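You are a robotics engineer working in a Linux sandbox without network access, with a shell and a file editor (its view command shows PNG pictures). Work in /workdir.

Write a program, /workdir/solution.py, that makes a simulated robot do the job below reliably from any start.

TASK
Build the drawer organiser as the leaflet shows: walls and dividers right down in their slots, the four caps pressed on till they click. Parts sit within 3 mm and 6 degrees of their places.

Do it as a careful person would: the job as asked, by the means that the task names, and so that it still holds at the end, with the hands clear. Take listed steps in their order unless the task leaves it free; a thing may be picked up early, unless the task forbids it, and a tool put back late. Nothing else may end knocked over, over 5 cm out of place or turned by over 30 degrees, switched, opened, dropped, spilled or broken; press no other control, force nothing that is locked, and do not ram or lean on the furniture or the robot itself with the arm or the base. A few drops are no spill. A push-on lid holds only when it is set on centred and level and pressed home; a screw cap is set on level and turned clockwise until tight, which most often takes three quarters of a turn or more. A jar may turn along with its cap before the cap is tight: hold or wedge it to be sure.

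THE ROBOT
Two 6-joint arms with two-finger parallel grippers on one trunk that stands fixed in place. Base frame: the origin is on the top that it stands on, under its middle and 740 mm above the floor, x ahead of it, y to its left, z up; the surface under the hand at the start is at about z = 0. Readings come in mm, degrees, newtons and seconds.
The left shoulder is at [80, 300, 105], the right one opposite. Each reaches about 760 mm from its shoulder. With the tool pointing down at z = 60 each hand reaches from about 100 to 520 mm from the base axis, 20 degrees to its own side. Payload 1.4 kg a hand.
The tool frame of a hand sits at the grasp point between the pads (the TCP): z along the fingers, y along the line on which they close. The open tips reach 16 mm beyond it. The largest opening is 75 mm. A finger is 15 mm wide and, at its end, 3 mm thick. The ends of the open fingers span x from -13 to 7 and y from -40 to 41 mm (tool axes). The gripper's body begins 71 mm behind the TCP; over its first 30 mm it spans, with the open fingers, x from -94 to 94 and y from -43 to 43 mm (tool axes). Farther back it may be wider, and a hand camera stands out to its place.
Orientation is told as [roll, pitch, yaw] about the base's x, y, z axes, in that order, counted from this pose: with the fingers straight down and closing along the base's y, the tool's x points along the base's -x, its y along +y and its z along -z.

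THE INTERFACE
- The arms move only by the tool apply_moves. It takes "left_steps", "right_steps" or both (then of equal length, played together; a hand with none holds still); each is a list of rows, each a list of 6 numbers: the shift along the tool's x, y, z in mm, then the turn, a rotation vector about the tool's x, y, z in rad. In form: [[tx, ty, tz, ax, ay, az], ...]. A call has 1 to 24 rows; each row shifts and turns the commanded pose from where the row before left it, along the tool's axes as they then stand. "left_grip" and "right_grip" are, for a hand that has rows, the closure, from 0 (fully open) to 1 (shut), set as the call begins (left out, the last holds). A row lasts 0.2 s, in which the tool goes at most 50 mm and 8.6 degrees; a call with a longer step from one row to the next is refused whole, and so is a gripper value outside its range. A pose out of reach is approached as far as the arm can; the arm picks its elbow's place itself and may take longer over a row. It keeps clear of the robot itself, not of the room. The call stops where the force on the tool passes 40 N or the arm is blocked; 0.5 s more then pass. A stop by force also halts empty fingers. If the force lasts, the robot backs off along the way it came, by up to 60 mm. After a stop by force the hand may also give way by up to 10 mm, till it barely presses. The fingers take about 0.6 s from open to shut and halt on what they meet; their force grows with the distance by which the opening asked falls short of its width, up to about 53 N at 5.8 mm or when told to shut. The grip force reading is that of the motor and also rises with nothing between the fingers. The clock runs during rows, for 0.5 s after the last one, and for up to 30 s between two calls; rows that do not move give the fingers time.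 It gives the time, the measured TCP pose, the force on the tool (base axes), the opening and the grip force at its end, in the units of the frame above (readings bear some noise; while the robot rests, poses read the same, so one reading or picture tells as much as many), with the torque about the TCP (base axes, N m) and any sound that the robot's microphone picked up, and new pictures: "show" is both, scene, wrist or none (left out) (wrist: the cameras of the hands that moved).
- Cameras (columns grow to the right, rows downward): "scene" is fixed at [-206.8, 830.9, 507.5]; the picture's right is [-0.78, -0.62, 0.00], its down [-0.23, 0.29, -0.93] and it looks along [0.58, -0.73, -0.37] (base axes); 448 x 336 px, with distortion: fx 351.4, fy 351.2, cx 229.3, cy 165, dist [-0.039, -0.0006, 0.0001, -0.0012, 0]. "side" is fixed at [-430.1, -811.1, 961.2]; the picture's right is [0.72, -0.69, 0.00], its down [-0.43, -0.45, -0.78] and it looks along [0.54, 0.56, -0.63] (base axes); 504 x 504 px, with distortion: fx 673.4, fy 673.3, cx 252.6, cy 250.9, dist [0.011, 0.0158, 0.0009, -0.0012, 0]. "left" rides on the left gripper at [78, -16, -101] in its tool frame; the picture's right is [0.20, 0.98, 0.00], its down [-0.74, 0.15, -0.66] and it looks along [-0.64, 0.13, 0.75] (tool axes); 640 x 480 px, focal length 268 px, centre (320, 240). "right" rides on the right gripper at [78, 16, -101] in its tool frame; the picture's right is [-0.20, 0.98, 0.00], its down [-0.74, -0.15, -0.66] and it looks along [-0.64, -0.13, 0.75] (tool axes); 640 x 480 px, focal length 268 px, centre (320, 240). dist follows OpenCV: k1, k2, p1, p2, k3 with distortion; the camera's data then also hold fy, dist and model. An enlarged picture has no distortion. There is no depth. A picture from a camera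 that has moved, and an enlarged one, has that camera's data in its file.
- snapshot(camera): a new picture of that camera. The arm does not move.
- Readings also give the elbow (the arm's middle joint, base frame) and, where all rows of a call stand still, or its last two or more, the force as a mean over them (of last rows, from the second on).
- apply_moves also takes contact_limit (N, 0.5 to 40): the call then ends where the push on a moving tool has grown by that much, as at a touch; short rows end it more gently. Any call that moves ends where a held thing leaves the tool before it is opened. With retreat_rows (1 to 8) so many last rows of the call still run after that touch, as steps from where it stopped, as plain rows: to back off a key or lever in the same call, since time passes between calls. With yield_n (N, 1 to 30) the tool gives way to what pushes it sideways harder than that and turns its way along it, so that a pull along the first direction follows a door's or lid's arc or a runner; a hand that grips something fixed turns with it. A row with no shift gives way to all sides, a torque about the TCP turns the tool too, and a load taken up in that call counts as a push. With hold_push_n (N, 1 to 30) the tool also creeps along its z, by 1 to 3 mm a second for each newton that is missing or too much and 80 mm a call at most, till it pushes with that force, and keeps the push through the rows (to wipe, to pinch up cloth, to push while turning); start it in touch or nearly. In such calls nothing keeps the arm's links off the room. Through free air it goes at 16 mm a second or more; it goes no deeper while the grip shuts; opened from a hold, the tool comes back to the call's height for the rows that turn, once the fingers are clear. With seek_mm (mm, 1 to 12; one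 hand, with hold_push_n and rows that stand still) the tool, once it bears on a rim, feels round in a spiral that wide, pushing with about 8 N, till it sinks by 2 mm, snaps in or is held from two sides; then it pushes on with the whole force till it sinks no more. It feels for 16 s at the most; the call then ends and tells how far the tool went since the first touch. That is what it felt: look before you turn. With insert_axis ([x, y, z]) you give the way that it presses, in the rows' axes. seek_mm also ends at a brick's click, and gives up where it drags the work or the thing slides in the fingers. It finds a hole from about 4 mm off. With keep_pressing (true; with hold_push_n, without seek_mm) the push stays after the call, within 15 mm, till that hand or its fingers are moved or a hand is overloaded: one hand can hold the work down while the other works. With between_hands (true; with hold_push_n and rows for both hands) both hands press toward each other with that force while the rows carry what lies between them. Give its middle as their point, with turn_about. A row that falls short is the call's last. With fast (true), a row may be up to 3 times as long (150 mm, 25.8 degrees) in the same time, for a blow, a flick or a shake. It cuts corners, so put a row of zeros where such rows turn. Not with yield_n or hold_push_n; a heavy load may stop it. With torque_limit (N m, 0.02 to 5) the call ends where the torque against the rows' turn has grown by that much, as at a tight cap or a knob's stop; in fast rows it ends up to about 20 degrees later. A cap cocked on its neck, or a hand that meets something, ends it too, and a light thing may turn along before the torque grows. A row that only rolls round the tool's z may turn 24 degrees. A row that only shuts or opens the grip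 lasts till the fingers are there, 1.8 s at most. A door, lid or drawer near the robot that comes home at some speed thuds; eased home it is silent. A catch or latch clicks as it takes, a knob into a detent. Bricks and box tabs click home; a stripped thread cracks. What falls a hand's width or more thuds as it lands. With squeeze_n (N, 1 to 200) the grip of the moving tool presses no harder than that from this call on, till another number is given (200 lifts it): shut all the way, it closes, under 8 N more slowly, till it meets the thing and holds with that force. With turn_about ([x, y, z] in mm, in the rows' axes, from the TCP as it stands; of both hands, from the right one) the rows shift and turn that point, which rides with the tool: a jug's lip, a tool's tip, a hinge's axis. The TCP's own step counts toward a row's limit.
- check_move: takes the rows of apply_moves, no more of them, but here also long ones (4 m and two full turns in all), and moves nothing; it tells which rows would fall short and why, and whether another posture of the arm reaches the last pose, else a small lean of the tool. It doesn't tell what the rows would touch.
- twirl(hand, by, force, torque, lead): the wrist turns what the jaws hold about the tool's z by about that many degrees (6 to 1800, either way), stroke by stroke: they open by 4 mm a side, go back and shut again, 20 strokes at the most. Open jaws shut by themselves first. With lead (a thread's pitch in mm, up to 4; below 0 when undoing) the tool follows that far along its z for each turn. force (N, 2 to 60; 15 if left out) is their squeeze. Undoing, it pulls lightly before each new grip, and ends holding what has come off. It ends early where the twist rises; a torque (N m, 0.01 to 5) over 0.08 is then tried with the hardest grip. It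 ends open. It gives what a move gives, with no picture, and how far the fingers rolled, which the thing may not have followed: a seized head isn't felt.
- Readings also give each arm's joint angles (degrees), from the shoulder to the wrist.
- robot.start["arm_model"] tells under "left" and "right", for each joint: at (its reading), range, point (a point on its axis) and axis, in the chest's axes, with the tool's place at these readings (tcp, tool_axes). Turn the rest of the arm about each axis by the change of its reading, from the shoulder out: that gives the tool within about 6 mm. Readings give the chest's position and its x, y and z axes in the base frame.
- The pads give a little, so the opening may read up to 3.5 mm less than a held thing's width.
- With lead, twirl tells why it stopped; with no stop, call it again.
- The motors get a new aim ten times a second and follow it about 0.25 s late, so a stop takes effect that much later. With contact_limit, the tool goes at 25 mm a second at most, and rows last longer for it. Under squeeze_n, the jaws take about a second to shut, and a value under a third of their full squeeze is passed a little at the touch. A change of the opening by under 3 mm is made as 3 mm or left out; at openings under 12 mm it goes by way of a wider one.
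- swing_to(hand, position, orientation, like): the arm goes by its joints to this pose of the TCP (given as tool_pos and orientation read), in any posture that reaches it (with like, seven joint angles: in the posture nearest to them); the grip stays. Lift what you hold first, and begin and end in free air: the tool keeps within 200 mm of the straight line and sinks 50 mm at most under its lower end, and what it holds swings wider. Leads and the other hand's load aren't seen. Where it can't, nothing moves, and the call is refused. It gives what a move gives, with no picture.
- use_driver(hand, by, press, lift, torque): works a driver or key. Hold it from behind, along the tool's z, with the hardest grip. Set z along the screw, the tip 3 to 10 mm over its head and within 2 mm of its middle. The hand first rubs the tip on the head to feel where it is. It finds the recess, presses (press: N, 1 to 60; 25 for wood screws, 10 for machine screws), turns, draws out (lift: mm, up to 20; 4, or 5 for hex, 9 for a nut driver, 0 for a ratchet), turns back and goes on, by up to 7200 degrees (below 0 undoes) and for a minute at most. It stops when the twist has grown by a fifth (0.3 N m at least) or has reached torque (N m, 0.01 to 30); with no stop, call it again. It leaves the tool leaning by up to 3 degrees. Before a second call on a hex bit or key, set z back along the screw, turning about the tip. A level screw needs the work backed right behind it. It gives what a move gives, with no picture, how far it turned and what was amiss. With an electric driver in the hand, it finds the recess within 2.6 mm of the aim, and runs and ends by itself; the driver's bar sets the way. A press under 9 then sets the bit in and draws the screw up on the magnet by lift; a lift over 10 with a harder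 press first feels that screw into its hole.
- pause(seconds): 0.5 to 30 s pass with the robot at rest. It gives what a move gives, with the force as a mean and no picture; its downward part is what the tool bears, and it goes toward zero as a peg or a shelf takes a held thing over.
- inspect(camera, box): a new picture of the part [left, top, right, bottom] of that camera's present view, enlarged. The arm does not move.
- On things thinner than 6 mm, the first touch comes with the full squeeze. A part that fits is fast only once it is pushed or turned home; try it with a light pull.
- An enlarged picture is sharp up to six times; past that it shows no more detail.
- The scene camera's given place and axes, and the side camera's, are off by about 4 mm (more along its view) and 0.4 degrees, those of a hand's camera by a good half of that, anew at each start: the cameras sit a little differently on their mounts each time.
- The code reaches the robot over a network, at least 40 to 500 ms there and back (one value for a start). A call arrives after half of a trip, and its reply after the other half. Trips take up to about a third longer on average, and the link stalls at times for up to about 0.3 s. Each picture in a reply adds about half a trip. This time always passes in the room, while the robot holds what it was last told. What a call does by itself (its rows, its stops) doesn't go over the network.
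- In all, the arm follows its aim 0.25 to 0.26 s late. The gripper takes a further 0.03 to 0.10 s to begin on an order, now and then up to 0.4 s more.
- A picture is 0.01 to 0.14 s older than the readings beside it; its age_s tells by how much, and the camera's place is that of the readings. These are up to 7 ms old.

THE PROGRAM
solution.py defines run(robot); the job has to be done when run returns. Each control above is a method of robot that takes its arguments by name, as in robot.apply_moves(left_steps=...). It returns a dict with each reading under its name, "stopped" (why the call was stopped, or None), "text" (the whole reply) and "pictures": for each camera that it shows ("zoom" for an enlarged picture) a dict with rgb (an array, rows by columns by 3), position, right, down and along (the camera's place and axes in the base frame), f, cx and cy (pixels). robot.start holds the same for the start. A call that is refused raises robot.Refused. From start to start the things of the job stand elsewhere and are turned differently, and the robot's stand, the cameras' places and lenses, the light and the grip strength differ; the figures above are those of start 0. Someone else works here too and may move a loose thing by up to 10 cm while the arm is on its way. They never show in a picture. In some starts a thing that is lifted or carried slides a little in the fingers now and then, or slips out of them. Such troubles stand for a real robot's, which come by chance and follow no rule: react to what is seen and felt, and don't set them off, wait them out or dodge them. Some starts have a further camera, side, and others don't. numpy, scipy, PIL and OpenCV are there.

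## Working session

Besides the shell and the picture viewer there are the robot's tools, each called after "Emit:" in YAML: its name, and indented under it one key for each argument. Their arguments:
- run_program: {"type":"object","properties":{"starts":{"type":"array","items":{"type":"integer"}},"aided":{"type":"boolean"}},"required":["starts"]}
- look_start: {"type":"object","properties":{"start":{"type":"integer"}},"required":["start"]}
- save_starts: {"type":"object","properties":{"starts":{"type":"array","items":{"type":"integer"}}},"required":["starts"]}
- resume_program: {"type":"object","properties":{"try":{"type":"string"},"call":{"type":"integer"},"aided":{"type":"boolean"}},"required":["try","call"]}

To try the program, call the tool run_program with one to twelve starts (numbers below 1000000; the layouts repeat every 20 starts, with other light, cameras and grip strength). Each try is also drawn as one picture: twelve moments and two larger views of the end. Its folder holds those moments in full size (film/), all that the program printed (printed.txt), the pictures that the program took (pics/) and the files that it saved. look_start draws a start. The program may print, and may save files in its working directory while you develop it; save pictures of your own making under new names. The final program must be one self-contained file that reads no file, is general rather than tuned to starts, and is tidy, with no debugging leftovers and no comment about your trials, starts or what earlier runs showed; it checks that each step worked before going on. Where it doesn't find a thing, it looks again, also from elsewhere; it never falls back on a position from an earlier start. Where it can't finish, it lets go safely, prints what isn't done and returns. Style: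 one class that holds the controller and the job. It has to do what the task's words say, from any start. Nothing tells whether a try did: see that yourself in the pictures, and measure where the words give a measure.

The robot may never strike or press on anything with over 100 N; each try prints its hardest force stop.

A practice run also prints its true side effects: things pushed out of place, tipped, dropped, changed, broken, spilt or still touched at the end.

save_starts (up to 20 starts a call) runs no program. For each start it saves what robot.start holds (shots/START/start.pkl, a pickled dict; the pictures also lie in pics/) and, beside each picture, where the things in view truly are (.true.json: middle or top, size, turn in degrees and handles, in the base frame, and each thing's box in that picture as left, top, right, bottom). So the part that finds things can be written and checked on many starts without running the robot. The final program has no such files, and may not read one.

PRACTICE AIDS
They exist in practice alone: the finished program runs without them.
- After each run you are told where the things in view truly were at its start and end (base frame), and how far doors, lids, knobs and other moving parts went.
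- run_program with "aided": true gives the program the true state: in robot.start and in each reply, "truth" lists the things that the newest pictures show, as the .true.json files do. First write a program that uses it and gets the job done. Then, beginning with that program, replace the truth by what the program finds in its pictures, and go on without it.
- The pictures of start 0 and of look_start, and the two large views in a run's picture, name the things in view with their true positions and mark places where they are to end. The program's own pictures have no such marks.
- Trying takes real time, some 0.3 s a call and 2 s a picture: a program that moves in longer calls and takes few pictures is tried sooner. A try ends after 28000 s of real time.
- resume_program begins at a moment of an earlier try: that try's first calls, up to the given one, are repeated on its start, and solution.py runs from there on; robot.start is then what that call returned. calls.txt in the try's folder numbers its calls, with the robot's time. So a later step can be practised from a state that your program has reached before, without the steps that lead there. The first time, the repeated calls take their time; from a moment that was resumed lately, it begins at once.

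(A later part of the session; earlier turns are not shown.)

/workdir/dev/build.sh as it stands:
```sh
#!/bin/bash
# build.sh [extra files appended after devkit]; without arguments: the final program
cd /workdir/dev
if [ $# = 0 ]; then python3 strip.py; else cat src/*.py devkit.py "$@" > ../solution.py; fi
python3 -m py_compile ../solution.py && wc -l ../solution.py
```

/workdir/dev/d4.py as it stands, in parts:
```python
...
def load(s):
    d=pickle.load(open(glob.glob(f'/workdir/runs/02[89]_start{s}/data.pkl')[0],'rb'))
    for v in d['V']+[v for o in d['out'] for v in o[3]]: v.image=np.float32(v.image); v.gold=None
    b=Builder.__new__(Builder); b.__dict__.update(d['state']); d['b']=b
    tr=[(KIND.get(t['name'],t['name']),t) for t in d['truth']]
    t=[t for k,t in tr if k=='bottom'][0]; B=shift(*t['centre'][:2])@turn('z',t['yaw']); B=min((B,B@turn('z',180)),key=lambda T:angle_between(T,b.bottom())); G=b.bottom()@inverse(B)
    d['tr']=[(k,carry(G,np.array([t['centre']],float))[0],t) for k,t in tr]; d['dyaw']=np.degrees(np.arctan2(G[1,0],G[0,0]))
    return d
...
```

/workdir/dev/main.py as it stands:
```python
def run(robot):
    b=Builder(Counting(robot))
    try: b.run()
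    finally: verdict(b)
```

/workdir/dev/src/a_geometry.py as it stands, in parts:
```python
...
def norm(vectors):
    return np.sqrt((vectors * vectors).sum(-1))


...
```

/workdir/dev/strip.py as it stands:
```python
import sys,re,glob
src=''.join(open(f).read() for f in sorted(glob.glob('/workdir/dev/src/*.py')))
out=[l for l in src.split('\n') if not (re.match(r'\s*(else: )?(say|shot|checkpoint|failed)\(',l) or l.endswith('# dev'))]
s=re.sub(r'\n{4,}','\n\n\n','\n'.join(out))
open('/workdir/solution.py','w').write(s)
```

View /workdir/dev/m.png

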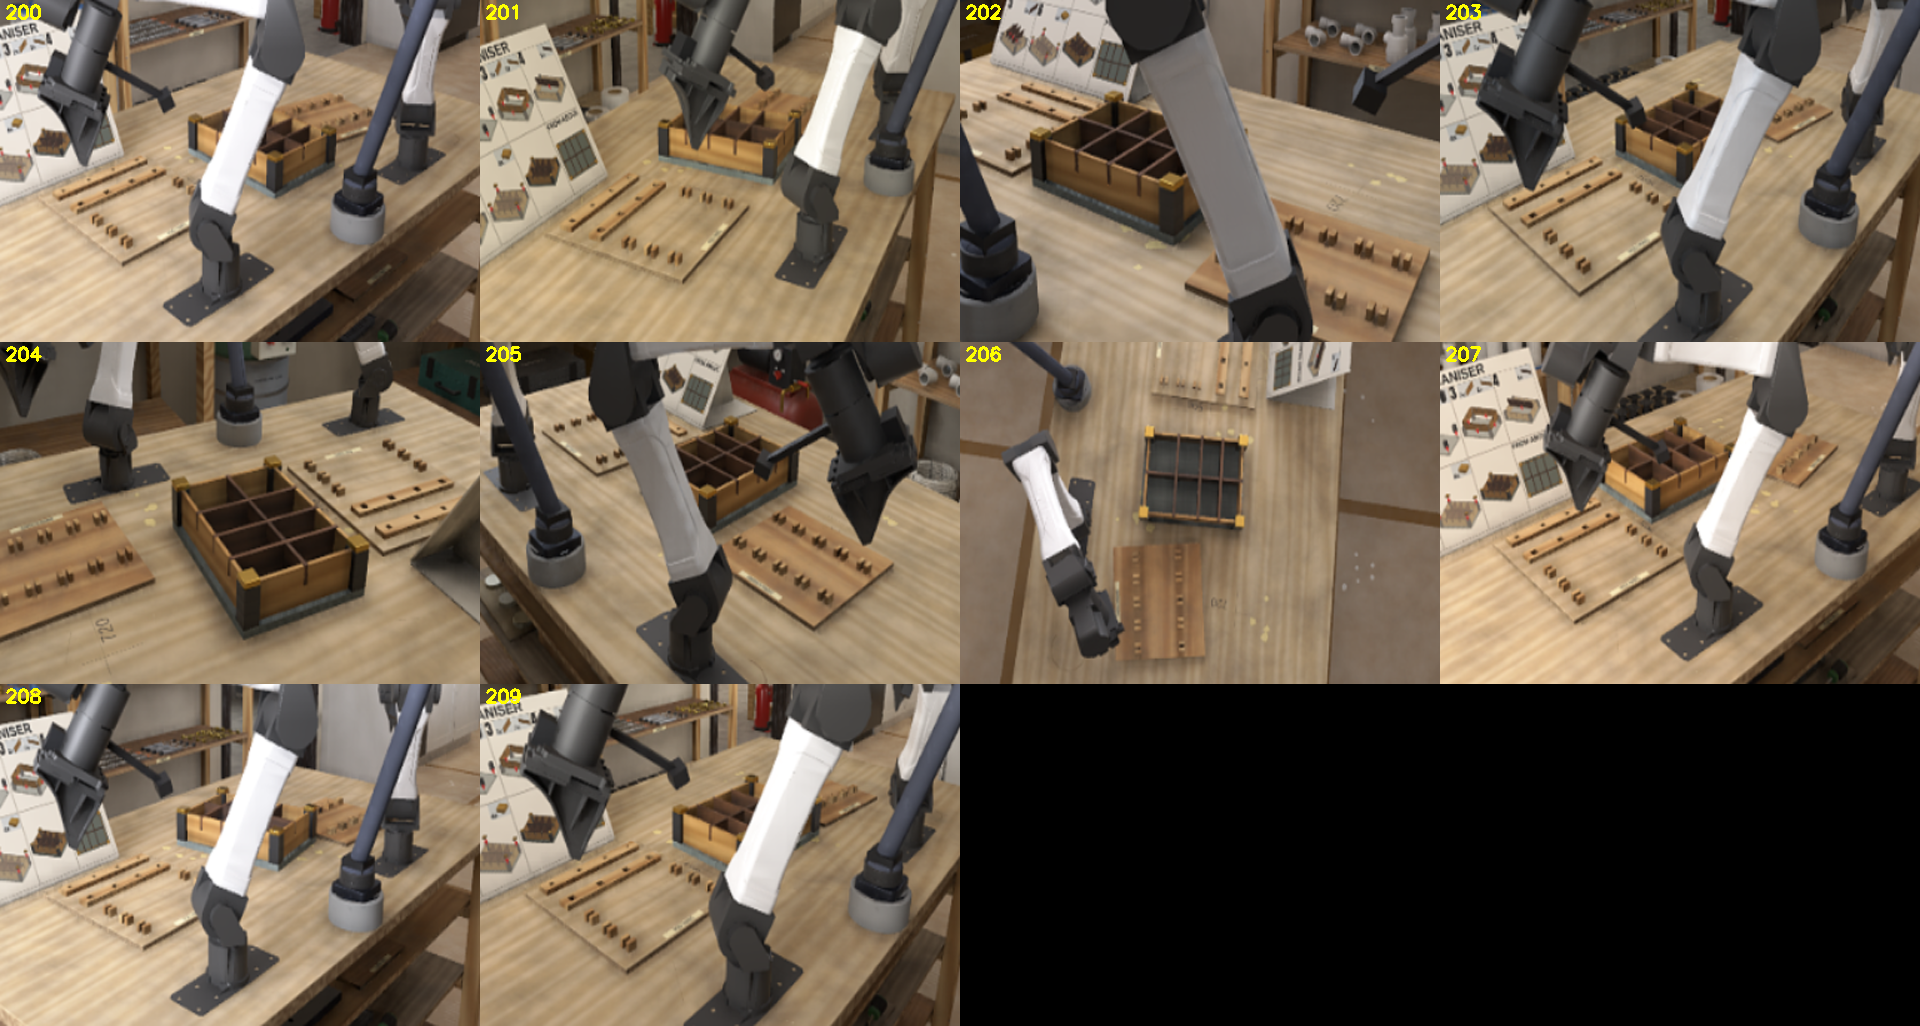

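View /workdir/dev/m2.png

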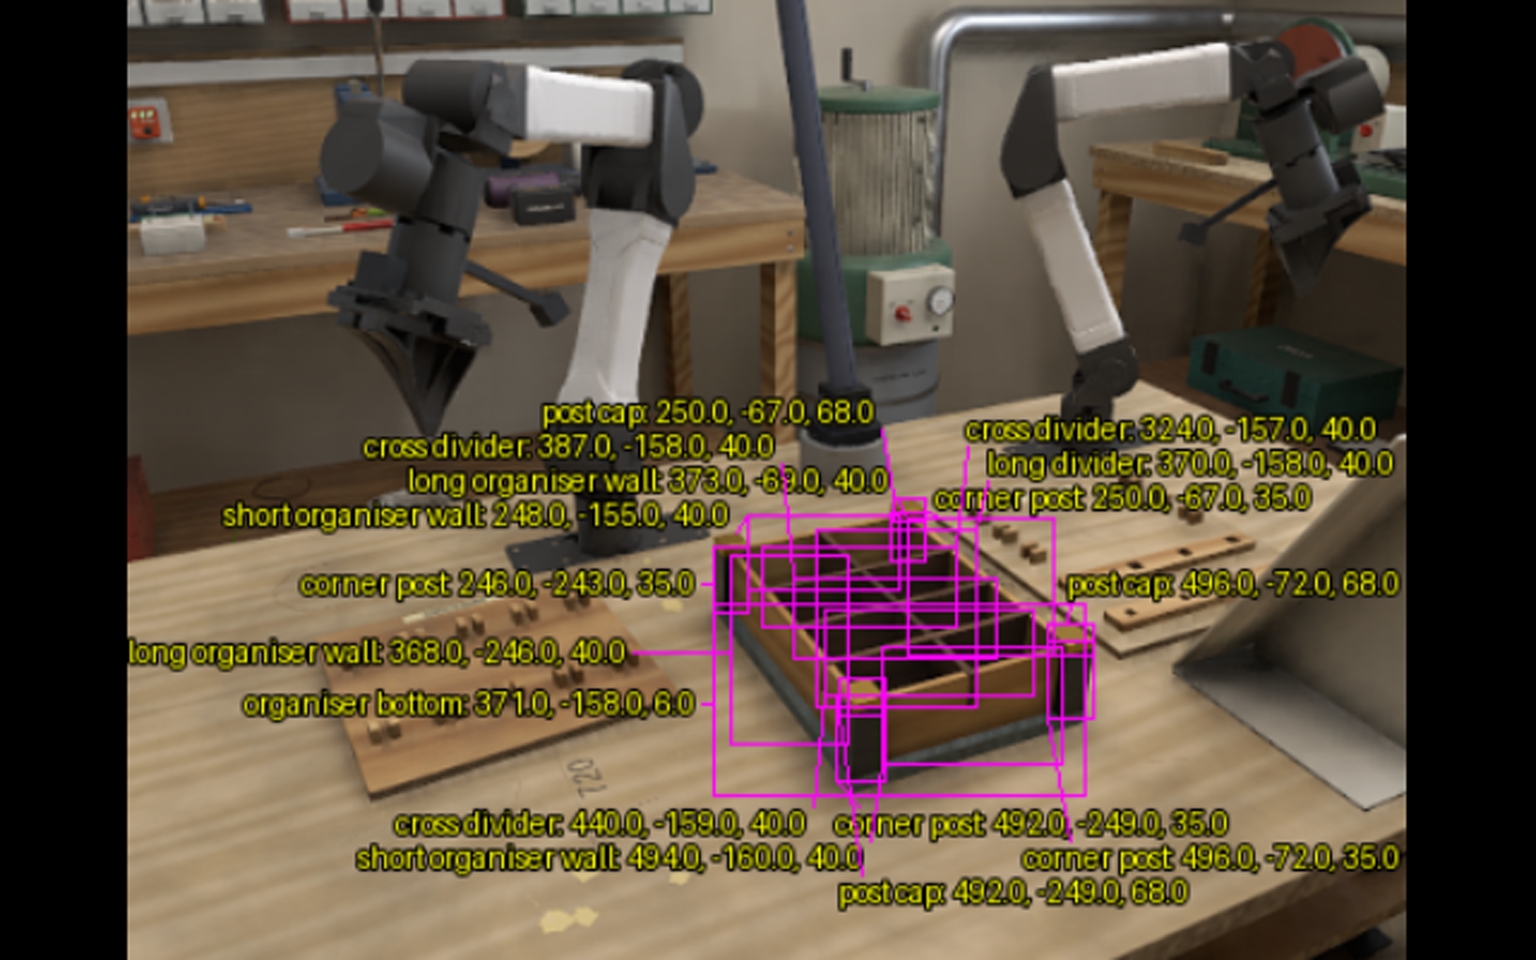

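```bash
cd /workdir; grep -hv "apply_moves$\|snapshot$\|inspect$" runs/039_*/calls.txt | head; cat runs/039_start202/printed.txt; ls runs/039_start202/pics | tail -60 | grep png | tr '\n' ' '
```

```text
The organiser is built.
847_left.png 848_zoom.png 849_zoom.png 864_right.png 873_right.png 877_right.png 879_right.png 886_zoom.png 907_zoom.png 909_zoom.png 912_zoom.png 915_zoom.png 929_right.png 930_left.png 931_zoom.png 932_zoom.png 945_left.png 955_left.png 959_right.png 961_right.png 973_left.png 977_right.png 981_left.png 982_zoom.png 986_right.png 987_zoom.png 992_left.png 993_zoom.png 997_right.png 998_zoom.png 
```

Emit:
run_program:
  starts: [210,211,212,213,214,215,216,217,218,219]

```text
start 210: the program ran to its end; ended at 2034 s after 876 calls; force stops 0; side effects: none; picture: runs/040_start210/film.png
truly, at the start (base frame, mm): organiser bottom middle [334.0, -109.0, 6.0], turned -169.0 degrees; corner post middle [369.0, 274.0, 21.0], turned -28.0 degrees; corner post middle [430.0, 31.0, 19.0], turned -79.0 degrees; corner post middle [405.0, 174.0, 41.0], turned -90.0 degrees; corner post middle [382.0, 81.0, 41.0], turned 82.0 degrees; long organiser wall middle [248.0, 205.0, 37.0], turned -90.0 degrees; short organiser wall middle [325.0, -311.0, 37.0], turned 0.0 degrees; long organiser wall middle [294.0, 205.0, 37.0], turned -90.0 degrees; short organiser wall middle [325.0, -359.0, 37.0], turned 0.0 degrees; long divider middle [338.0, 205.0, 37.0], turned -90.0 degrees; cross divider middle [325.0, -407.0, 37.0], turned 0.0 degrees; cross divider middle [326.0, -455.0, 37.0], turned 0.0 degrees; cross divider middle [326.0, -503.0, 37.0], turned 0.0 degrees; post cap middle [524.0, 273.0, 9.0], turned -179.0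 degrees; post cap middle [382.0, 235.0, 17.0], turned -31.0 degrees; post cap middle [470.0, 174.0, 19.0], turned -90.0 degrees
truly, at the end (base frame, mm): organiser bottom middle [334.0, -109.0, 6.0], turned -169.0 degrees; corner post middle [196.0, -46.0, 35.0], turned -79.0 degrees; corner post middle [438.0, 0.0, 35.0], turned -169.0 degrees; corner post middle [229.0, -218.0, 35.0], turned 11.0 degrees; corner post middle [471.0, -172.0, 35.0], turned 101.0 degrees; long organiser wall middle [318.0, -23.0, 40.0], turned -169.0 degrees; short organiser wall middle [455.0, -86.0, 40.0], turned -79.0 degrees; long organiser wall middle [351.0, -195.0, 40.0], turned -169.0 degrees; short organiser wall middle [212.0, -132.0, 40.0], turned 101.0 degrees; long divider middle [334.0, -109.0, 40.0], turned -169.0 degrees; cross divider middle [403.0, -96.0, 40.0], turned -79.0 degrees; cross divider middle [350.0, -106.0, 40.0], turned 101.0 degrees; cross divider middle [289.0, -118.0, 40.0], turned 101.0 degrees; post cap middle [196.0, -46.0, 68.0], turned 101.0 degrees; post cap middle [229.0, -218.0, 68.0], turned -79.0 degrees; post cap middle [438.0, 0.0, 68.0], turned -79.0 degrees
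The organiser is built.

start 211: the program ran to its end; ended at 2143 s after 980 calls; force stops 0; side effects: none; picture: runs/040_start211/film.png
truly, at the start (base frame, mm): organiser bottom middle [322.0, -5.0, 6.0], turned 83.0 degrees; corner post middle [405.0, 398.0, 41.0], turned -90.0 degrees; corner post middle [443.0, 154.0, 32.0], turned -71.0 degrees; corner post middle [369.0, 247.0, 25.0], turned -25.0 degrees; corner post middle [371.0, 191.0, 21.0], turned -22.0 degrees; long organiser wall middle [248.0, 305.0, 37.0], turned -90.0 degrees; short organiser wall middle [349.0, -213.0, 37.0], turned -5.0 degrees; long organiser wall middle [294.0, 305.0, 37.0], turned -90.0 degrees; short organiser wall middle [345.0, -261.0, 37.0], turned -5.0 degrees; long divider middle [338.0, 305.0, 37.0], turned -90.0 degrees; cross divider middle [341.0, -309.0, 37.0], turned -5.0 degrees; cross divider middle [337.0, -357.0, 37.0], turned -5.0 degrees; cross divider middle [333.0, -405.0, 37.0], turned -5.0 degrees; post cap middle [470.0, 398.0, 19.0], turned -90.0 degrees; post cap middle [470.0, 336.0, 19.0], turned -90.0 degrees; post cap middle [497.0, 259.0, 18.0], turned 69.0 degrees
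truly, at the end (base frame, mm): organiser bottom middle [322.0, -5.0, 6.0], turned 83.0 degrees; corner post middle [394.0, -138.0, 35.0], turned 83.0 degrees; corner post middle [425.0, 106.0, 35.0], turned 173.0 degrees; corner post middle [250.0, 128.0, 35.0], turned -97.0 degrees; corner post middle [219.0, -116.0, 35.0], turned -7.0 degrees; long organiser wall middle [409.0, -16.0, 40.0], turned 83.0 degrees; short organiser wall middle [307.0, -127.0, 40.0], turned -7.0 degrees; long organiser wall middle [235.0, 6.0, 40.0], turned 83.0 degrees; short organiser wall middle [337.0, 117.0, 40.0], turned -7.0 degrees; long divider middle [322.0, -5.0, 40.0], turned 83.0 degrees; cross divider middle [320.0, -21.0, 40.0], turned -7.0 degrees; cross divider middle [313.0, -75.0, 40.0], turned -7.0 degrees; cross divider middle [327.0, 40.0, 40.0], turned -7.0 degrees; post cap middle [219.0, -116.0, 68.0], turned 173.0 degrees; post cap middle [250.0, 128.0, 68.0], turned -97.0 degrees; post cap middle [425.0, 106.0, 68.0], turned 83.0 degrees
The organiser is built.

start 212: the program ran to its end; ended at 1862 s after 850 calls; force stops 0; side effects: none; picture: runs/040_start212/film.png
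truly, at the start (base frame, mm): organiser bottom middle [281.0, -25.0, 6.0], turned -173.0 degrees; corner post middle [315.0, 336.0, 41.0], turned -30.0 degrees; corner post middle [379.0, 334.0, 33.0], turned -86.0 degrees; corner post middle [349.0, 274.0, 41.0], turned -87.0 degrees; corner post middle [352.0, 212.0, 41.0], turned -87.0 degrees; long organiser wall middle [191.0, 297.0, 37.0], turned -87.0 degrees; short organiser wall middle [265.0, -203.0, 37.0], turned 1.0 degrees; long organiser wall middle [237.0, 300.0, 37.0], turned -87.0 degrees; short organiser wall middle [266.0, -251.0, 37.0], turned 1.0 degrees; long divider middle [283.0, 302.0, 37.0], turned -87.0 degrees; cross divider middle [267.0, -299.0, 37.0], turned 1.0 degrees; cross divider middle [268.0, -347.0, 37.0], turned 1.0 degrees; cross divider middle [268.0, -395.0, 37.0], turned 1.0 degrees; post cap middle [435.0, 393.0, 18.0], turned 96.0 degrees; post cap middle [411.0, 339.0, 19.0], turned -89.0 degrees; post cap middle [414.0, 278.0, 19.0], turned -87.0 degrees
truly, at the end (base frame, mm): organiser bottom middle [281.0, -25.0, 6.0], turned -173.0 degrees; corner post middle [148.0, 48.0, 35.0], turned -83.0 degrees; corner post middle [170.0, -127.0, 35.0], turned 7.0 degrees; corner post middle [414.0, -98.0, 35.0], turned 97.0 degrees; corner post middle [392.0, 77.0, 35.0], turned -173.0 degrees; long organiser wall middle [270.0, 63.0, 40.0], turned 7.0 degrees; short organiser wall middle [403.0, -10.0, 40.0], turned 97.0 degrees; long organiser wall middle [291.0, -113.0, 40.0], turned 7.0 degrees; short organiser wall middle [159.0, -40.0, 40.0], turned 97.0 degrees; long divider middle [281.0, -26.0, 40.0], turned 7.0 degrees; cross divider middle [326.0, -20.0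, 40.0], turned 97.0 degrees; cross divider middle [265.0, -28.0, 40.0], turned 97.0 degrees; cross divider middle [211.0, -34.0, 40.0], turned 97.0 degrees; post cap middle [170.0, -127.0, 68.0], turned 7.0 degrees; post cap middle [148.0, 48.0, 68.0], turned -82.0 degrees; post cap middle [414.0, -98.0, 68.0], turned -173.0 degrees
The organiser is built.

start 213: the program ran to its end; ended at 1493 s after 725 calls; force stops 0; side effects: none; picture: runs/040_start213/film.png
truly, at the start (base frame, mm): organiser bottom middle [400.0, 18.0, 6.0], turned 10.0 degrees; corner post middle [361.0, 406.0, 41.0], turned -95.0 degrees; corner post middle [355.0, 344.0, 41.0], turned -95.0 degrees; corner post middle [350.0, 282.0, 41.0], turned -95.0 degrees; corner post middle [368.0, 231.0, 41.0], turned -120.0 degrees; long organiser wall middle [196.0, 327.0, 37.0], turned -95.0 degrees; short organiser wall middle [293.0, -213.0, 37.0], turned 0.0 degrees; long organiser wall middle [242.0, 323.0, 37.0], turned -95.0 degrees; short organiser wall middle [294.0, -261.0, 37.0], turned 0.0 degrees; long divider middle [288.0, 319.0, 37.0], turned -95.0 degrees; cross divider middle [294.0, -309.0, 37.0], turned 0.0 degrees; cross divider middle [294.0, -357.0, 37.0], turned 0.0 degrees; cross divider middle [294.0, -405.0, 37.0], turned 0.0 degrees; post cap middle [401.0, 404.0, 18.0], turned 66.0 degrees; post cap middle [420.0, 338.0, 19.0], turned -95.0 degrees; post cap middle [414.0, 277.0, 19.0], turned -95.0 degrees
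truly, at the end (base frame, mm): organiser bottom middle [400.0, 18.0, 6.0], turned 10.0 degrees; corner post middle [293.0, -90.0, 35.0], turned 10.0 degrees; corner post middle [263.0, 84.0, 35.0], turned -80.0 degrees; corner post middle [506.0, 126.0, 35.0], turned -170.0 degrees; corner post middle [536.0, -47.0, 35.0], turned 100.0 degrees; long organiser wall middle [384.0, 105.0, 40.0], turned -170.0 degrees; short organiser wall middle [521.0, 39.0, 40.0], turned -80.0 degrees; long organiser wall middle [414.0, -69.0, 40.0], turned -170.0 degrees; short organiser wall middle [278.0, -3.0, 40.0], turned 100.0 degrees; long divider middle [399.0, 18.0, 40.0], turned -170.0 degrees; cross divider middle [415.0, 20.0, 40.0], turned -80.0 degrees; cross divider middle [354.0, 10.0, 40.0], turned 100.0 degrees; cross divider middle [468.0, 30.0, 40.0], turned 100.0 degrees; post cap middle [506.0, 126.0, 68.0], turned 100.0 degrees; post cap middle [263.0, 84.0, 68.0], turned -170.0 degrees; post cap middle [293.0, -90.0, 68.0], turned -170.0 degrees
The organiser is built.

start 214: the program ran to its end; ended at 1850 s after 867 calls; force stops 0; side effects: none; picture: runs/040_start214/film.png
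truly, at the start (base frame, mm): organiser bottom middle [427.0, -179.0, 6.0], turned 0.0 degrees; corner post middle [405.0, 248.0, 41.0], turned -90.0 degrees; corner post middle [571.0, 19.0, 32.0], turned 106.0 degrees; corner post middle [405.0, 124.0, 41.0], turned -90.0 degrees; corner post middle [369.0, 48.0, 37.0], turned -1.0 degrees; long organiser wall middle [248.0, 155.0, 37.0], turned -90.0 degrees; short organiser wall middle [262.0, -355.0, 37.0], turned 11.0 degrees; long organiser wall middle [294.0, 155.0, 37.0], turned -90.0 degrees; short organiser wall middle [271.0, -402.0, 37.0], turned 11.0 degrees; long divider middle [338.0, 155.0, 37.0], turned -90.0 degrees; cross divider middle [281.0, -449.0, 37.0], turned 11.0 degrees; cross divider middle [290.0, -496.0, 37.0], turned 11.0 degrees; cross divider middle [299.0, -543.0, 37.0], turned 11.0 degrees; post cap middle [470.0, 248.0, 19.0], turned -90.0 degrees; post cap middle [470.0, 186.0, 19.0], turned -90.0 degrees; post cap middle [470.0, 124.0, 19.0], turned -90.0 degrees
truly, at the end (base frame, mm): organiser bottom middle [387.0, -151.0, 6.0], turned 2.0 degrees; corner post middle [261.0, -67.0, 35.0], turned -88.0 degrees; corner post middle [512.0, -236.0, 35.0], turned 92.0 degrees; corner post middle [507.0, -60.0, 35.0], turned -178.0 degrees; corner post middle [266.0, -243.0, 35.0], turned 2.0 degrees; long organiser wall middle [384.0, -64.0, 40.0], turned -178.0 degrees; short organiser wall middle [263.0, -155.0, 40.0], turned 92.0 degrees; long organiser wall middle [389.0, -240.0, 40.0], turned -178.0 degrees; short organiser wall middle [510.0, -148.0, 40.0], turned 92.0 degrees; long divider middle [387.0, -152.0, 40.0], turned -178.0 degrees; cross divider middle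 [456.0, -150.0, 40.0], turned 92.0 degrees; cross divider middle [403.0, -151.0, 40.0], turned 92.0 degrees; cross divider middle [341.0, -154.0, 40.0], turned 92.0 degrees; post cap middle [507.0, -60.0, 68.0], turned -88.0 degrees; post cap middle [512.0, -236.0, 68.0], turned 2.0 degrees; post cap middle [261.0, -67.0, 68.0], turned -179.0 degrees
The organiser is built.

start 215: the program ran to its end; ended at 1832 s after 845 calls; force stops 0; side effects: none; picture: runs/040_start215/film.png
truly, at the start (base frame, mm): organiser bottom middle [326.0, -23.0, 6.0], turned 174.0 degrees; corner post middle [405.0, 348.0, 41.0], turned -90.0 degrees; corner post middle [405.0, 286.0, 41.0], turned -90.0 degrees; corner post middle [381.0, 208.0, 41.0], turned 127.0 degrees; corner post middle [442.0, 137.0, 41.0], turned -105.0 degrees; long organiser wall middle [248.0, 255.0, 37.0], turned -90.0 degrees; short organiser wall middle [356.0, -255.0, 37.0], turned 1.0 degrees; long organiser wall middle [294.0, 255.0, 37.0], turned -90.0 degrees; short organiser wall middle [357.0, -303.0, 37.0], turned 1.0 degrees; long divider middle [340.0, 255.0, 37.0], turned -90.0 degrees; cross divider middle [359.0, -351.0, 37.0], turned 1.0 degrees; cross divider middle [360.0, -399.0, 37.0], turned 1.0 degrees; cross divider middle [361.0, -447.0, 37.0], turned 1.0 degrees; post cap middle [470.0, 348.0, 19.0], turned -90.0 degrees; post cap middle [470.0, 286.0, 19.0], turned -90.0 degrees; post cap middle [493.0, 193.0, 17.0], turned -90.0 degrees
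truly, at the end (base frame, mm): organiser bottom middle [326.0, -23.0, 6.0], turned 174.0 degrees; corner post middle [195.0, -98.0, 35.0], turned -6.0 degrees; corner post middle [213.0, 78.0, 35.0], turned -96.0 degrees; corner post middle [439.0, -124.0, 35.0], turned 84.0 degrees; corner post middle [458.0, 51.0, 35.0], turned 174.0 degrees; long organiser wall middle [335.0, 65.0, 40.0], turned -6.0 degrees; short organiser wall middle [449.0, -36.0, 40.0], turned 84.0 degrees; long organiser wall middle [317.0, -111.0, 40.0], turned -6.0 degrees; short organiser wall middle [204.0, -11.0, 40.0], turned 84.0 degrees; long divider middle [326.0, -24.0, 40.0], turned -6.0 degrees; cross divider middle [372.0, -28.0, 40.0], turned 84.0 degrees; cross divider middle [310.0, -22.0, 40.0], turned 84.0 degrees; cross divider middle [256.0, -17.0, 40.0], turned 84.0 degrees; post cap middle [439.0, -124.0, 68.0], turned -96.0 degrees; post cap middle [458.0, 51.0, 68.0], turned -96.0 degrees; post cap middle [195.0, -98.0, 68.0], turned -96.0 degrees
The organiser is built.

start 216: the program ran to its end; ended at 1642 s after 849 calls; force stops 0; side effects: none; picture: runs/040_start216/film.png
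truly, at the start (base frame, mm): organiser bottom middle [339.0, -3.0, 6.0], turned -84.0 degrees; corner post middle [429.0, 404.0, 41.0], turned 19.0 degrees; corner post middle [405.0, 336.0, 41.0], turned -90.0 degrees; corner post middle [448.0, 140.0, 12.0], turned 46.0 degrees; corner post middle [369.0, 241.0, 21.0], turned 16.0 degrees; long organiser wall middle [248.0, 305.0, 37.0], turned -90.0 degrees; short organiser wall middle [265.0, -206.0, 37.0], turned 7.0 degrees; long organiser wall middle [294.0, 305.0, 37.0], turned -90.0 degrees; short organiser wall middle [270.0, -254.0, 37.0], turned 7.0 degrees; long divider middle [338.0, 305.0, 37.0], turned -90.0 degrees; cross divider middle [276.0, -301.0, 37.0], turned 7.0 degrees; cross divider middle [281.0, -349.0, 37.0], turned 7.0 degrees; cross divider middle [287.0, -397.0, 37.0], turned 7.0 degrees; post cap middle [500.0, 398.0, 18.0], turned -64.0 degrees; post cap middle [503.0, 343.0, 18.0], turned -54.0 degrees; post cap middle [495.0, 203.0, 18.0], turned -116.0 degrees
truly, at the end (base frame, mm): organiser bottom middle [339.0, -3.0, 6.0], turned -84.0 degrees; corner post middle [415.0, 128.0, 35.0], turned -174.0 degrees; corner post middle [439.0, -117.0, 35.0], turned 96.0 degrees; corner post middle [239.0, 110.0, 35.0], turned -84.0 degrees; corner post middle [264.0, -134.0, 35.0], turned 6.0 degrees; long organiser wall middle [427.0, 6.0, 40.0], turned 96.0 degrees; short organiser wall middle [327.0, 120.0, 40.0], turned 6.0 degrees; long organiser wall middle [251.0, -12.0, 40.0], turned 96.0 degrees; short organiser wall middle [351.0, -126.0, 40.0], turned 6.0 degrees; long divider middle [339.0, -3.0, 40.0], turned 96.0 degrees; cross divider middle [335.0, 43.0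, 40.0], turned 6.0 degrees; cross divider middle [341.0, -19.0, 40.0], turned 6.0 degrees; cross divider middle [346.0, -73.0, 40.0], turned 6.0 degrees; post cap middle [264.0, -134.0, 68.0], turned -174.0 degrees; post cap middle [439.0, -117.0, 68.0], turned -174.0 degrees; post cap middle [415.0, 128.0, 68.0], turned -84.0 degrees
The organiser is built.

start 217: the program ran to its end; ended at 1665 s after 777 calls; force stops 0; side effects: none; picture: runs/040_start217/film.png
truly, at the start (base frame, mm): organiser bottom middle [437.0, 53.0, 6.0], turned 177.0 degrees; corner post middle [466.0, 458.0, 30.0], turned -91.0 degrees; corner post middle [516.0, 203.0, 32.0], turned 68.0 degrees; corner post middle [405.0, 324.0, 41.0], turned -90.0 degrees; corner post middle [371.0, 193.0, 12.0], turned -56.0 degrees; long organiser wall middle [248.0, 355.0, 37.0], turned -90.0 degrees; short organiser wall middle [329.0, -163.0, 37.0], turned 11.0 degrees; long organiser wall middle [294.0, 355.0, 37.0], turned -90.0 degrees; short organiser wall middle [338.0, -211.0, 37.0], turned 11.0 degrees; long divider middle [340.0, 355.0, 37.0], turned -90.0 degrees; cross divider middle [346.0, -258.0, 37.0], turned 11.0 degrees; cross divider middle [355.0, -305.0, 37.0], turned 11.0 degrees; cross divider middle [364.0, -352.0, 37.0], turned 11.0 degrees; post cap middle [378.0, 449.0, 18.0], turned -76.0 degrees; post cap middle [430.0, 395.0, 17.0], turned 106.0 degrees; post cap middle [470.0, 324.0, 19.0], turned -90.0 degrees
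truly, at the end (base frame, mm): organiser bottom middle [426.0, 54.0, 6.0], turned 177.0 degrees; corner post middle [308.0, 149.0, 35.0], turned -93.0 degrees; corner post middle [543.0, -41.0, 35.0], turned 87.0 degrees; corner post middle [554.0, 134.0, 35.0], turned 177.0 degrees; corner post middle [298.0, -27.0, 35.0], turned -3.0 degrees; long organiser wall middle [420.0, -34.0, 40.0], turned 177.0 degrees; short organiser wall middle [549.0, 46.0, 40.0], turned 87.0 degrees; long organiser wall middle [431.0, 142.0, 40.0], turned 177.0 degrees; short organiser wall middle [303.0, 61.0, 40.0], turned 87.0 degrees; long divider middle [425.0, 54.0, 40.0], turned 177.0 degrees; cross divider middle [495.0, 50.0, 40.0], turned 87.0 degrees; cross divider middle [441.0, 53.0, 40.0], turned 87.0 degrees; cross divider middle [379.0, 56.0, 40.0], turned 87.0 degrees; post cap middle [554.0, 134.0, 68.0], turned -93.0 degrees; post cap middle [543.0, -41.0, 68.0], turned 87.0 degrees; post cap middle [298.0, -27.0, 68.0], turned 177.0 degrees
The organiser is built.

start 218: the program ran to its end; ended at 2143 s after 880 calls; force stops 0; side effects: none; picture: runs/040_start218/film.png
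truly, at the start (base frame, mm): organiser bottom middle [443.0, -26.0, 6.0], turned -179.0 degrees; corner post middle [443.0, 407.0, 41.0], turned -141.0 degrees; corner post middle [514.0, 143.0, 32.0], turned 84.0 degrees; corner post middle [452.0, 153.0, 12.0], turned 91.0 degrees; corner post middle [379.0, 217.0, 41.0], turned 92.0 degrees; long organiser wall middle [248.0, 305.0, 37.0], turned -90.0 degrees; short organiser wall middle [361.0, -200.0, 37.0], turned -8.0 degrees; long organiser wall middle [294.0, 305.0, 37.0], turned -90.0 degrees; short organiser wall middle [355.0, -247.0, 37.0], turned -8.0 degrees; long divider middle [340.0, 305.0, 37.0], turned -90.0 degrees; cross divider middle [348.0, -295.0, 37.0], turned -8.0 degrees; cross divider middle [342.0, -342.0, 37.0], turned -8.0 degrees; cross divider middle [335.0, -390.0, 37.0], turned -8.0 degrees; post cap middle [493.0, 408.0, 17.0], turned -2.0 degrees; post cap middle [446.0, 341.0, 17.0], turned 12.0 degrees; post cap middle [521.0, 299.0, 14.0], turned -93.0 degrees
truly, at the end (base frame, mm): organiser bottom middle [433.0, -28.0, 6.0], turned -178.0 degrees; corner post middle [307.0, 57.0, 35.0], turned -88.0 degrees; corner post middle [553.0, 64.0, 35.0], turned -178.0 degrees; corner post middle [312.0, -119.0, 35.0], turned 2.0 degrees; corner post middle [558.0, -112.0, 35.0], turned 92.0 degrees; long organiser wall middle [431.0, 60.0, 40.0], turned -178.0 degrees; short organiser wall middle [556.0, -24.0, 40.0], turned -88.0 degrees; long organiser wall middle [435.0, -115.0, 40.0], turned -178.0 degrees; short organiser wall middle [310.0, -31.0, 40.0], turned 92.0 degrees; long divider middle [433.0, -27.0, 40.0], turned -178.0 degrees; cross divider middle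 [503.0, -25.0, 40.0], turned 92.0 degrees; cross divider middle [449.0, -27.0, 40.0], turned 92.0 degrees; cross divider middle [387.0, -28.0, 40.0], turned 92.0 degrees; post cap middle [307.0, 57.0, 68.0], turned -89.0 degrees; post cap middle [558.0, -112.0, 68.0], turned -88.0 degrees; post cap middle [312.0, -119.0, 68.0], turned -178.0 degrees
The organiser is built.

start 219: the program ran to its end; ended at 2064 s after 934 calls; force stops 0; side effects: none; picture: runs/040_start219/film.png
truly, at the start (base frame, mm): organiser bottom middle [403.0, 51.0, 6.0], turned 170.0 degrees; corner post middle [439.0, 447.0, 33.0], turned 179.0 degrees; corner post middle [593.0, 212.0, 32.0], turned -44.0 degrees; corner post middle [439.0, 241.0, 30.0], turned 51.0 degrees; corner post middle [466.0, 189.0, 12.0], turned -165.0 degrees; long organiser wall middle [248.0, 355.0, 37.0], turned -90.0 degrees; short organiser wall middle [318.0, -149.0, 37.0], turned 5.0 degrees; long organiser wall middle [294.0, 355.0, 37.0], turned -90.0 degrees; short organiser wall middle [322.0, -197.0, 37.0], turned 5.0 degrees; long divider middle [340.0, 355.0, 37.0], turned -90.0 degrees; cross divider middle [326.0, -245.0, 37.0], turned 5.0 degrees; cross divider middle [330.0, -292.0, 37.0], turned 5.0 degrees; cross divider middle [335.0, -340.0, 37.0], turned 5.0 degrees; post cap middle [471.0, 448.0, 19.0], turned -91.0 degrees; post cap middle [470.0, 386.0, 19.0], turned -90.0 degrees; post cap middle [470.0, 324.0, 19.0], turned -90.0 degrees
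truly, at the end (base frame, mm): organiser bottom middle [403.0, 51.0, 6.0], turned 170.0 degrees; corner post middle [296.0, 158.0, 35.0], turned -99.0 degrees; corner post middle [510.0, -57.0, 35.0], turned 80.0 degrees; corner post middle [539.0, 117.0, 35.0], turned 171.0 degrees; corner post middle [267.0, -16.0, 35.0], turned -10.0 degrees; long organiser wall middle [388.0, -36.0, 40.0], turned 170.0 degrees; short organiser wall middle [524.0, 30.0, 40.0], turned 81.0 degrees; long organiser wall middle [417.0, 138.0, 40.0], turned 170.0 degrees; short organiser wall middle [281.0, 71.0, 40.0], turned 80.0 degrees; long divider middle [403.0, 50.0, 40.0], turned 170.0 degrees; cross divider middle [472.0, 38.0, 40.0], turned 81.0 degrees; cross divider middle [418.0, 47.0, 40.0], turned 80.0 degrees; cross divider middle [357.0, 58.0, 40.0], turned 80.0 degrees; post cap middle [296.0, 158.0, 68.0], turned 81.0 degrees; post cap middle [539.0, 117.0, 68.0], turned -99.0 degrees; post cap middle [267.0, -16.0, 68.0], turned 170.0 degrees
The organiser is built.
```

```bash
cd /workdir; python3 - <<'EOF'
import glob,cv2,numpy as np
t=[]
for d in sorted(glob.glob('runs/040_*')):
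    im=cv2.imread(sorted(glob.glob(d+'/film/*.png'))[-1])
    h,w=im.shape[:2]; c=cv2.resize(im[int(h*.3):int(h*.87),int(w*.25):int(w*.85)],(480,342),interpolation=cv2.INTER_CUBIC); cv2.putText(c,d[-3:],(5,18),0,.6,(0,255,255),2); t.append(c)
while len(t)%4: t.append(0*t[0])
cv2.imwrite('dev/m.png',np.vstack([np.hstack(t[i:i+4]) for i in range(0,len(t),4)]))
EOF
cd dev; python3 - <<'EOF'
import glob,pickle,numpy as np
for d in sorted(glob.glob('../runs/03[678]_*')):
    vs=sorted(glob.glob(d+'/v*.pkl'))
    if not vs: continue
    a,b=[pickle.load(open(v,'rb'))['bottom'][:2,3] for v in (vs[0],vs[-1])]
    if np.linalg.norm(a-b)>5: print(d,a.round(),b.round(),np.linalg.norm(a-b).round())
EOF
grep -h NUDGE ../runs/036_start154/say.txt
```

```text
../runs/036_start154 [ 433. -169.] [ 394. -128.] 57.0
../runs/036_start158 [442. -25.] [412. -18.] 31.0
../runs/037_start160 [289. -64.] [272. -73.] 19.0
../runs/038_start180 [290. -62.] [290. -56.] 6.0
../runs/038_start197 [431.  52.] [413.  47.] 18.0
NUDGE 168.11 [-27.6  35.1   0. ]
NUDGE 171.31 [-39.3  22.9   0. ]
```

View /workdir/dev/m.png

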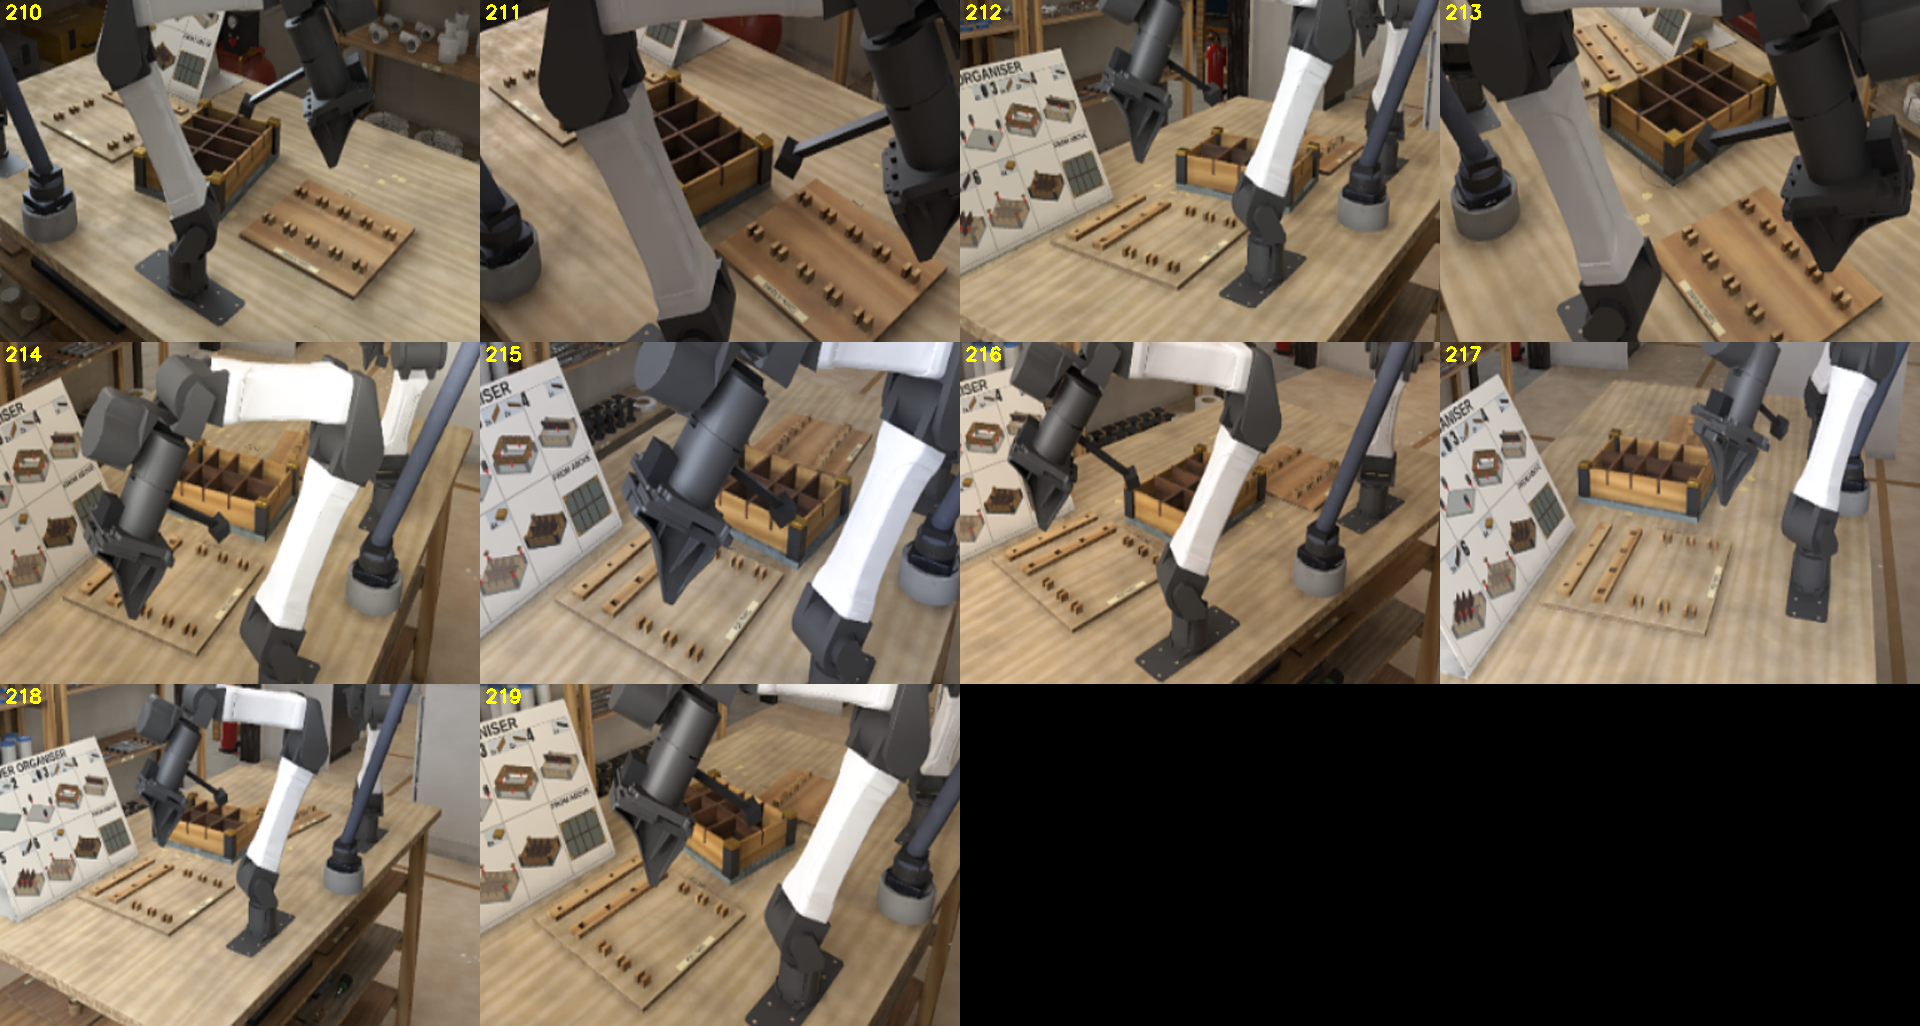

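```bash
cd /workdir/dev; ./build.sh main.py; cat sy.py
```

```text
2485 ../solution.py
# sy.py RUN [from [to]] [-v]: condensed say.txt
import re,sys,glob
a=[x for x in sys.argv[1:] if x!='-v']; v='-v' in sys.argv
lo=int(a[1]) if len(a)>1 else 0; hi=int(a[2]) if len(a)>2 else 10**6
for d in sorted(glob.glob('/workdir/runs/'+a[0]+'*')):
    print('==',d[14:]); on=lo==0
    for l in open(d+'/say.txt'):
        m=re.match(r'PLAN (\d+)',l)
        if m: on=lo<=int(m.group(1))<hi
        if on and (v or not l.startswith(('lower','over','in ','plate','grip miss','width','witness','rack')) and not (l.startswith('hold') and 'SLID' not in l)): print(re.sub(r' +',' ',l.strip()).replace('[ ','[')[:130])
```

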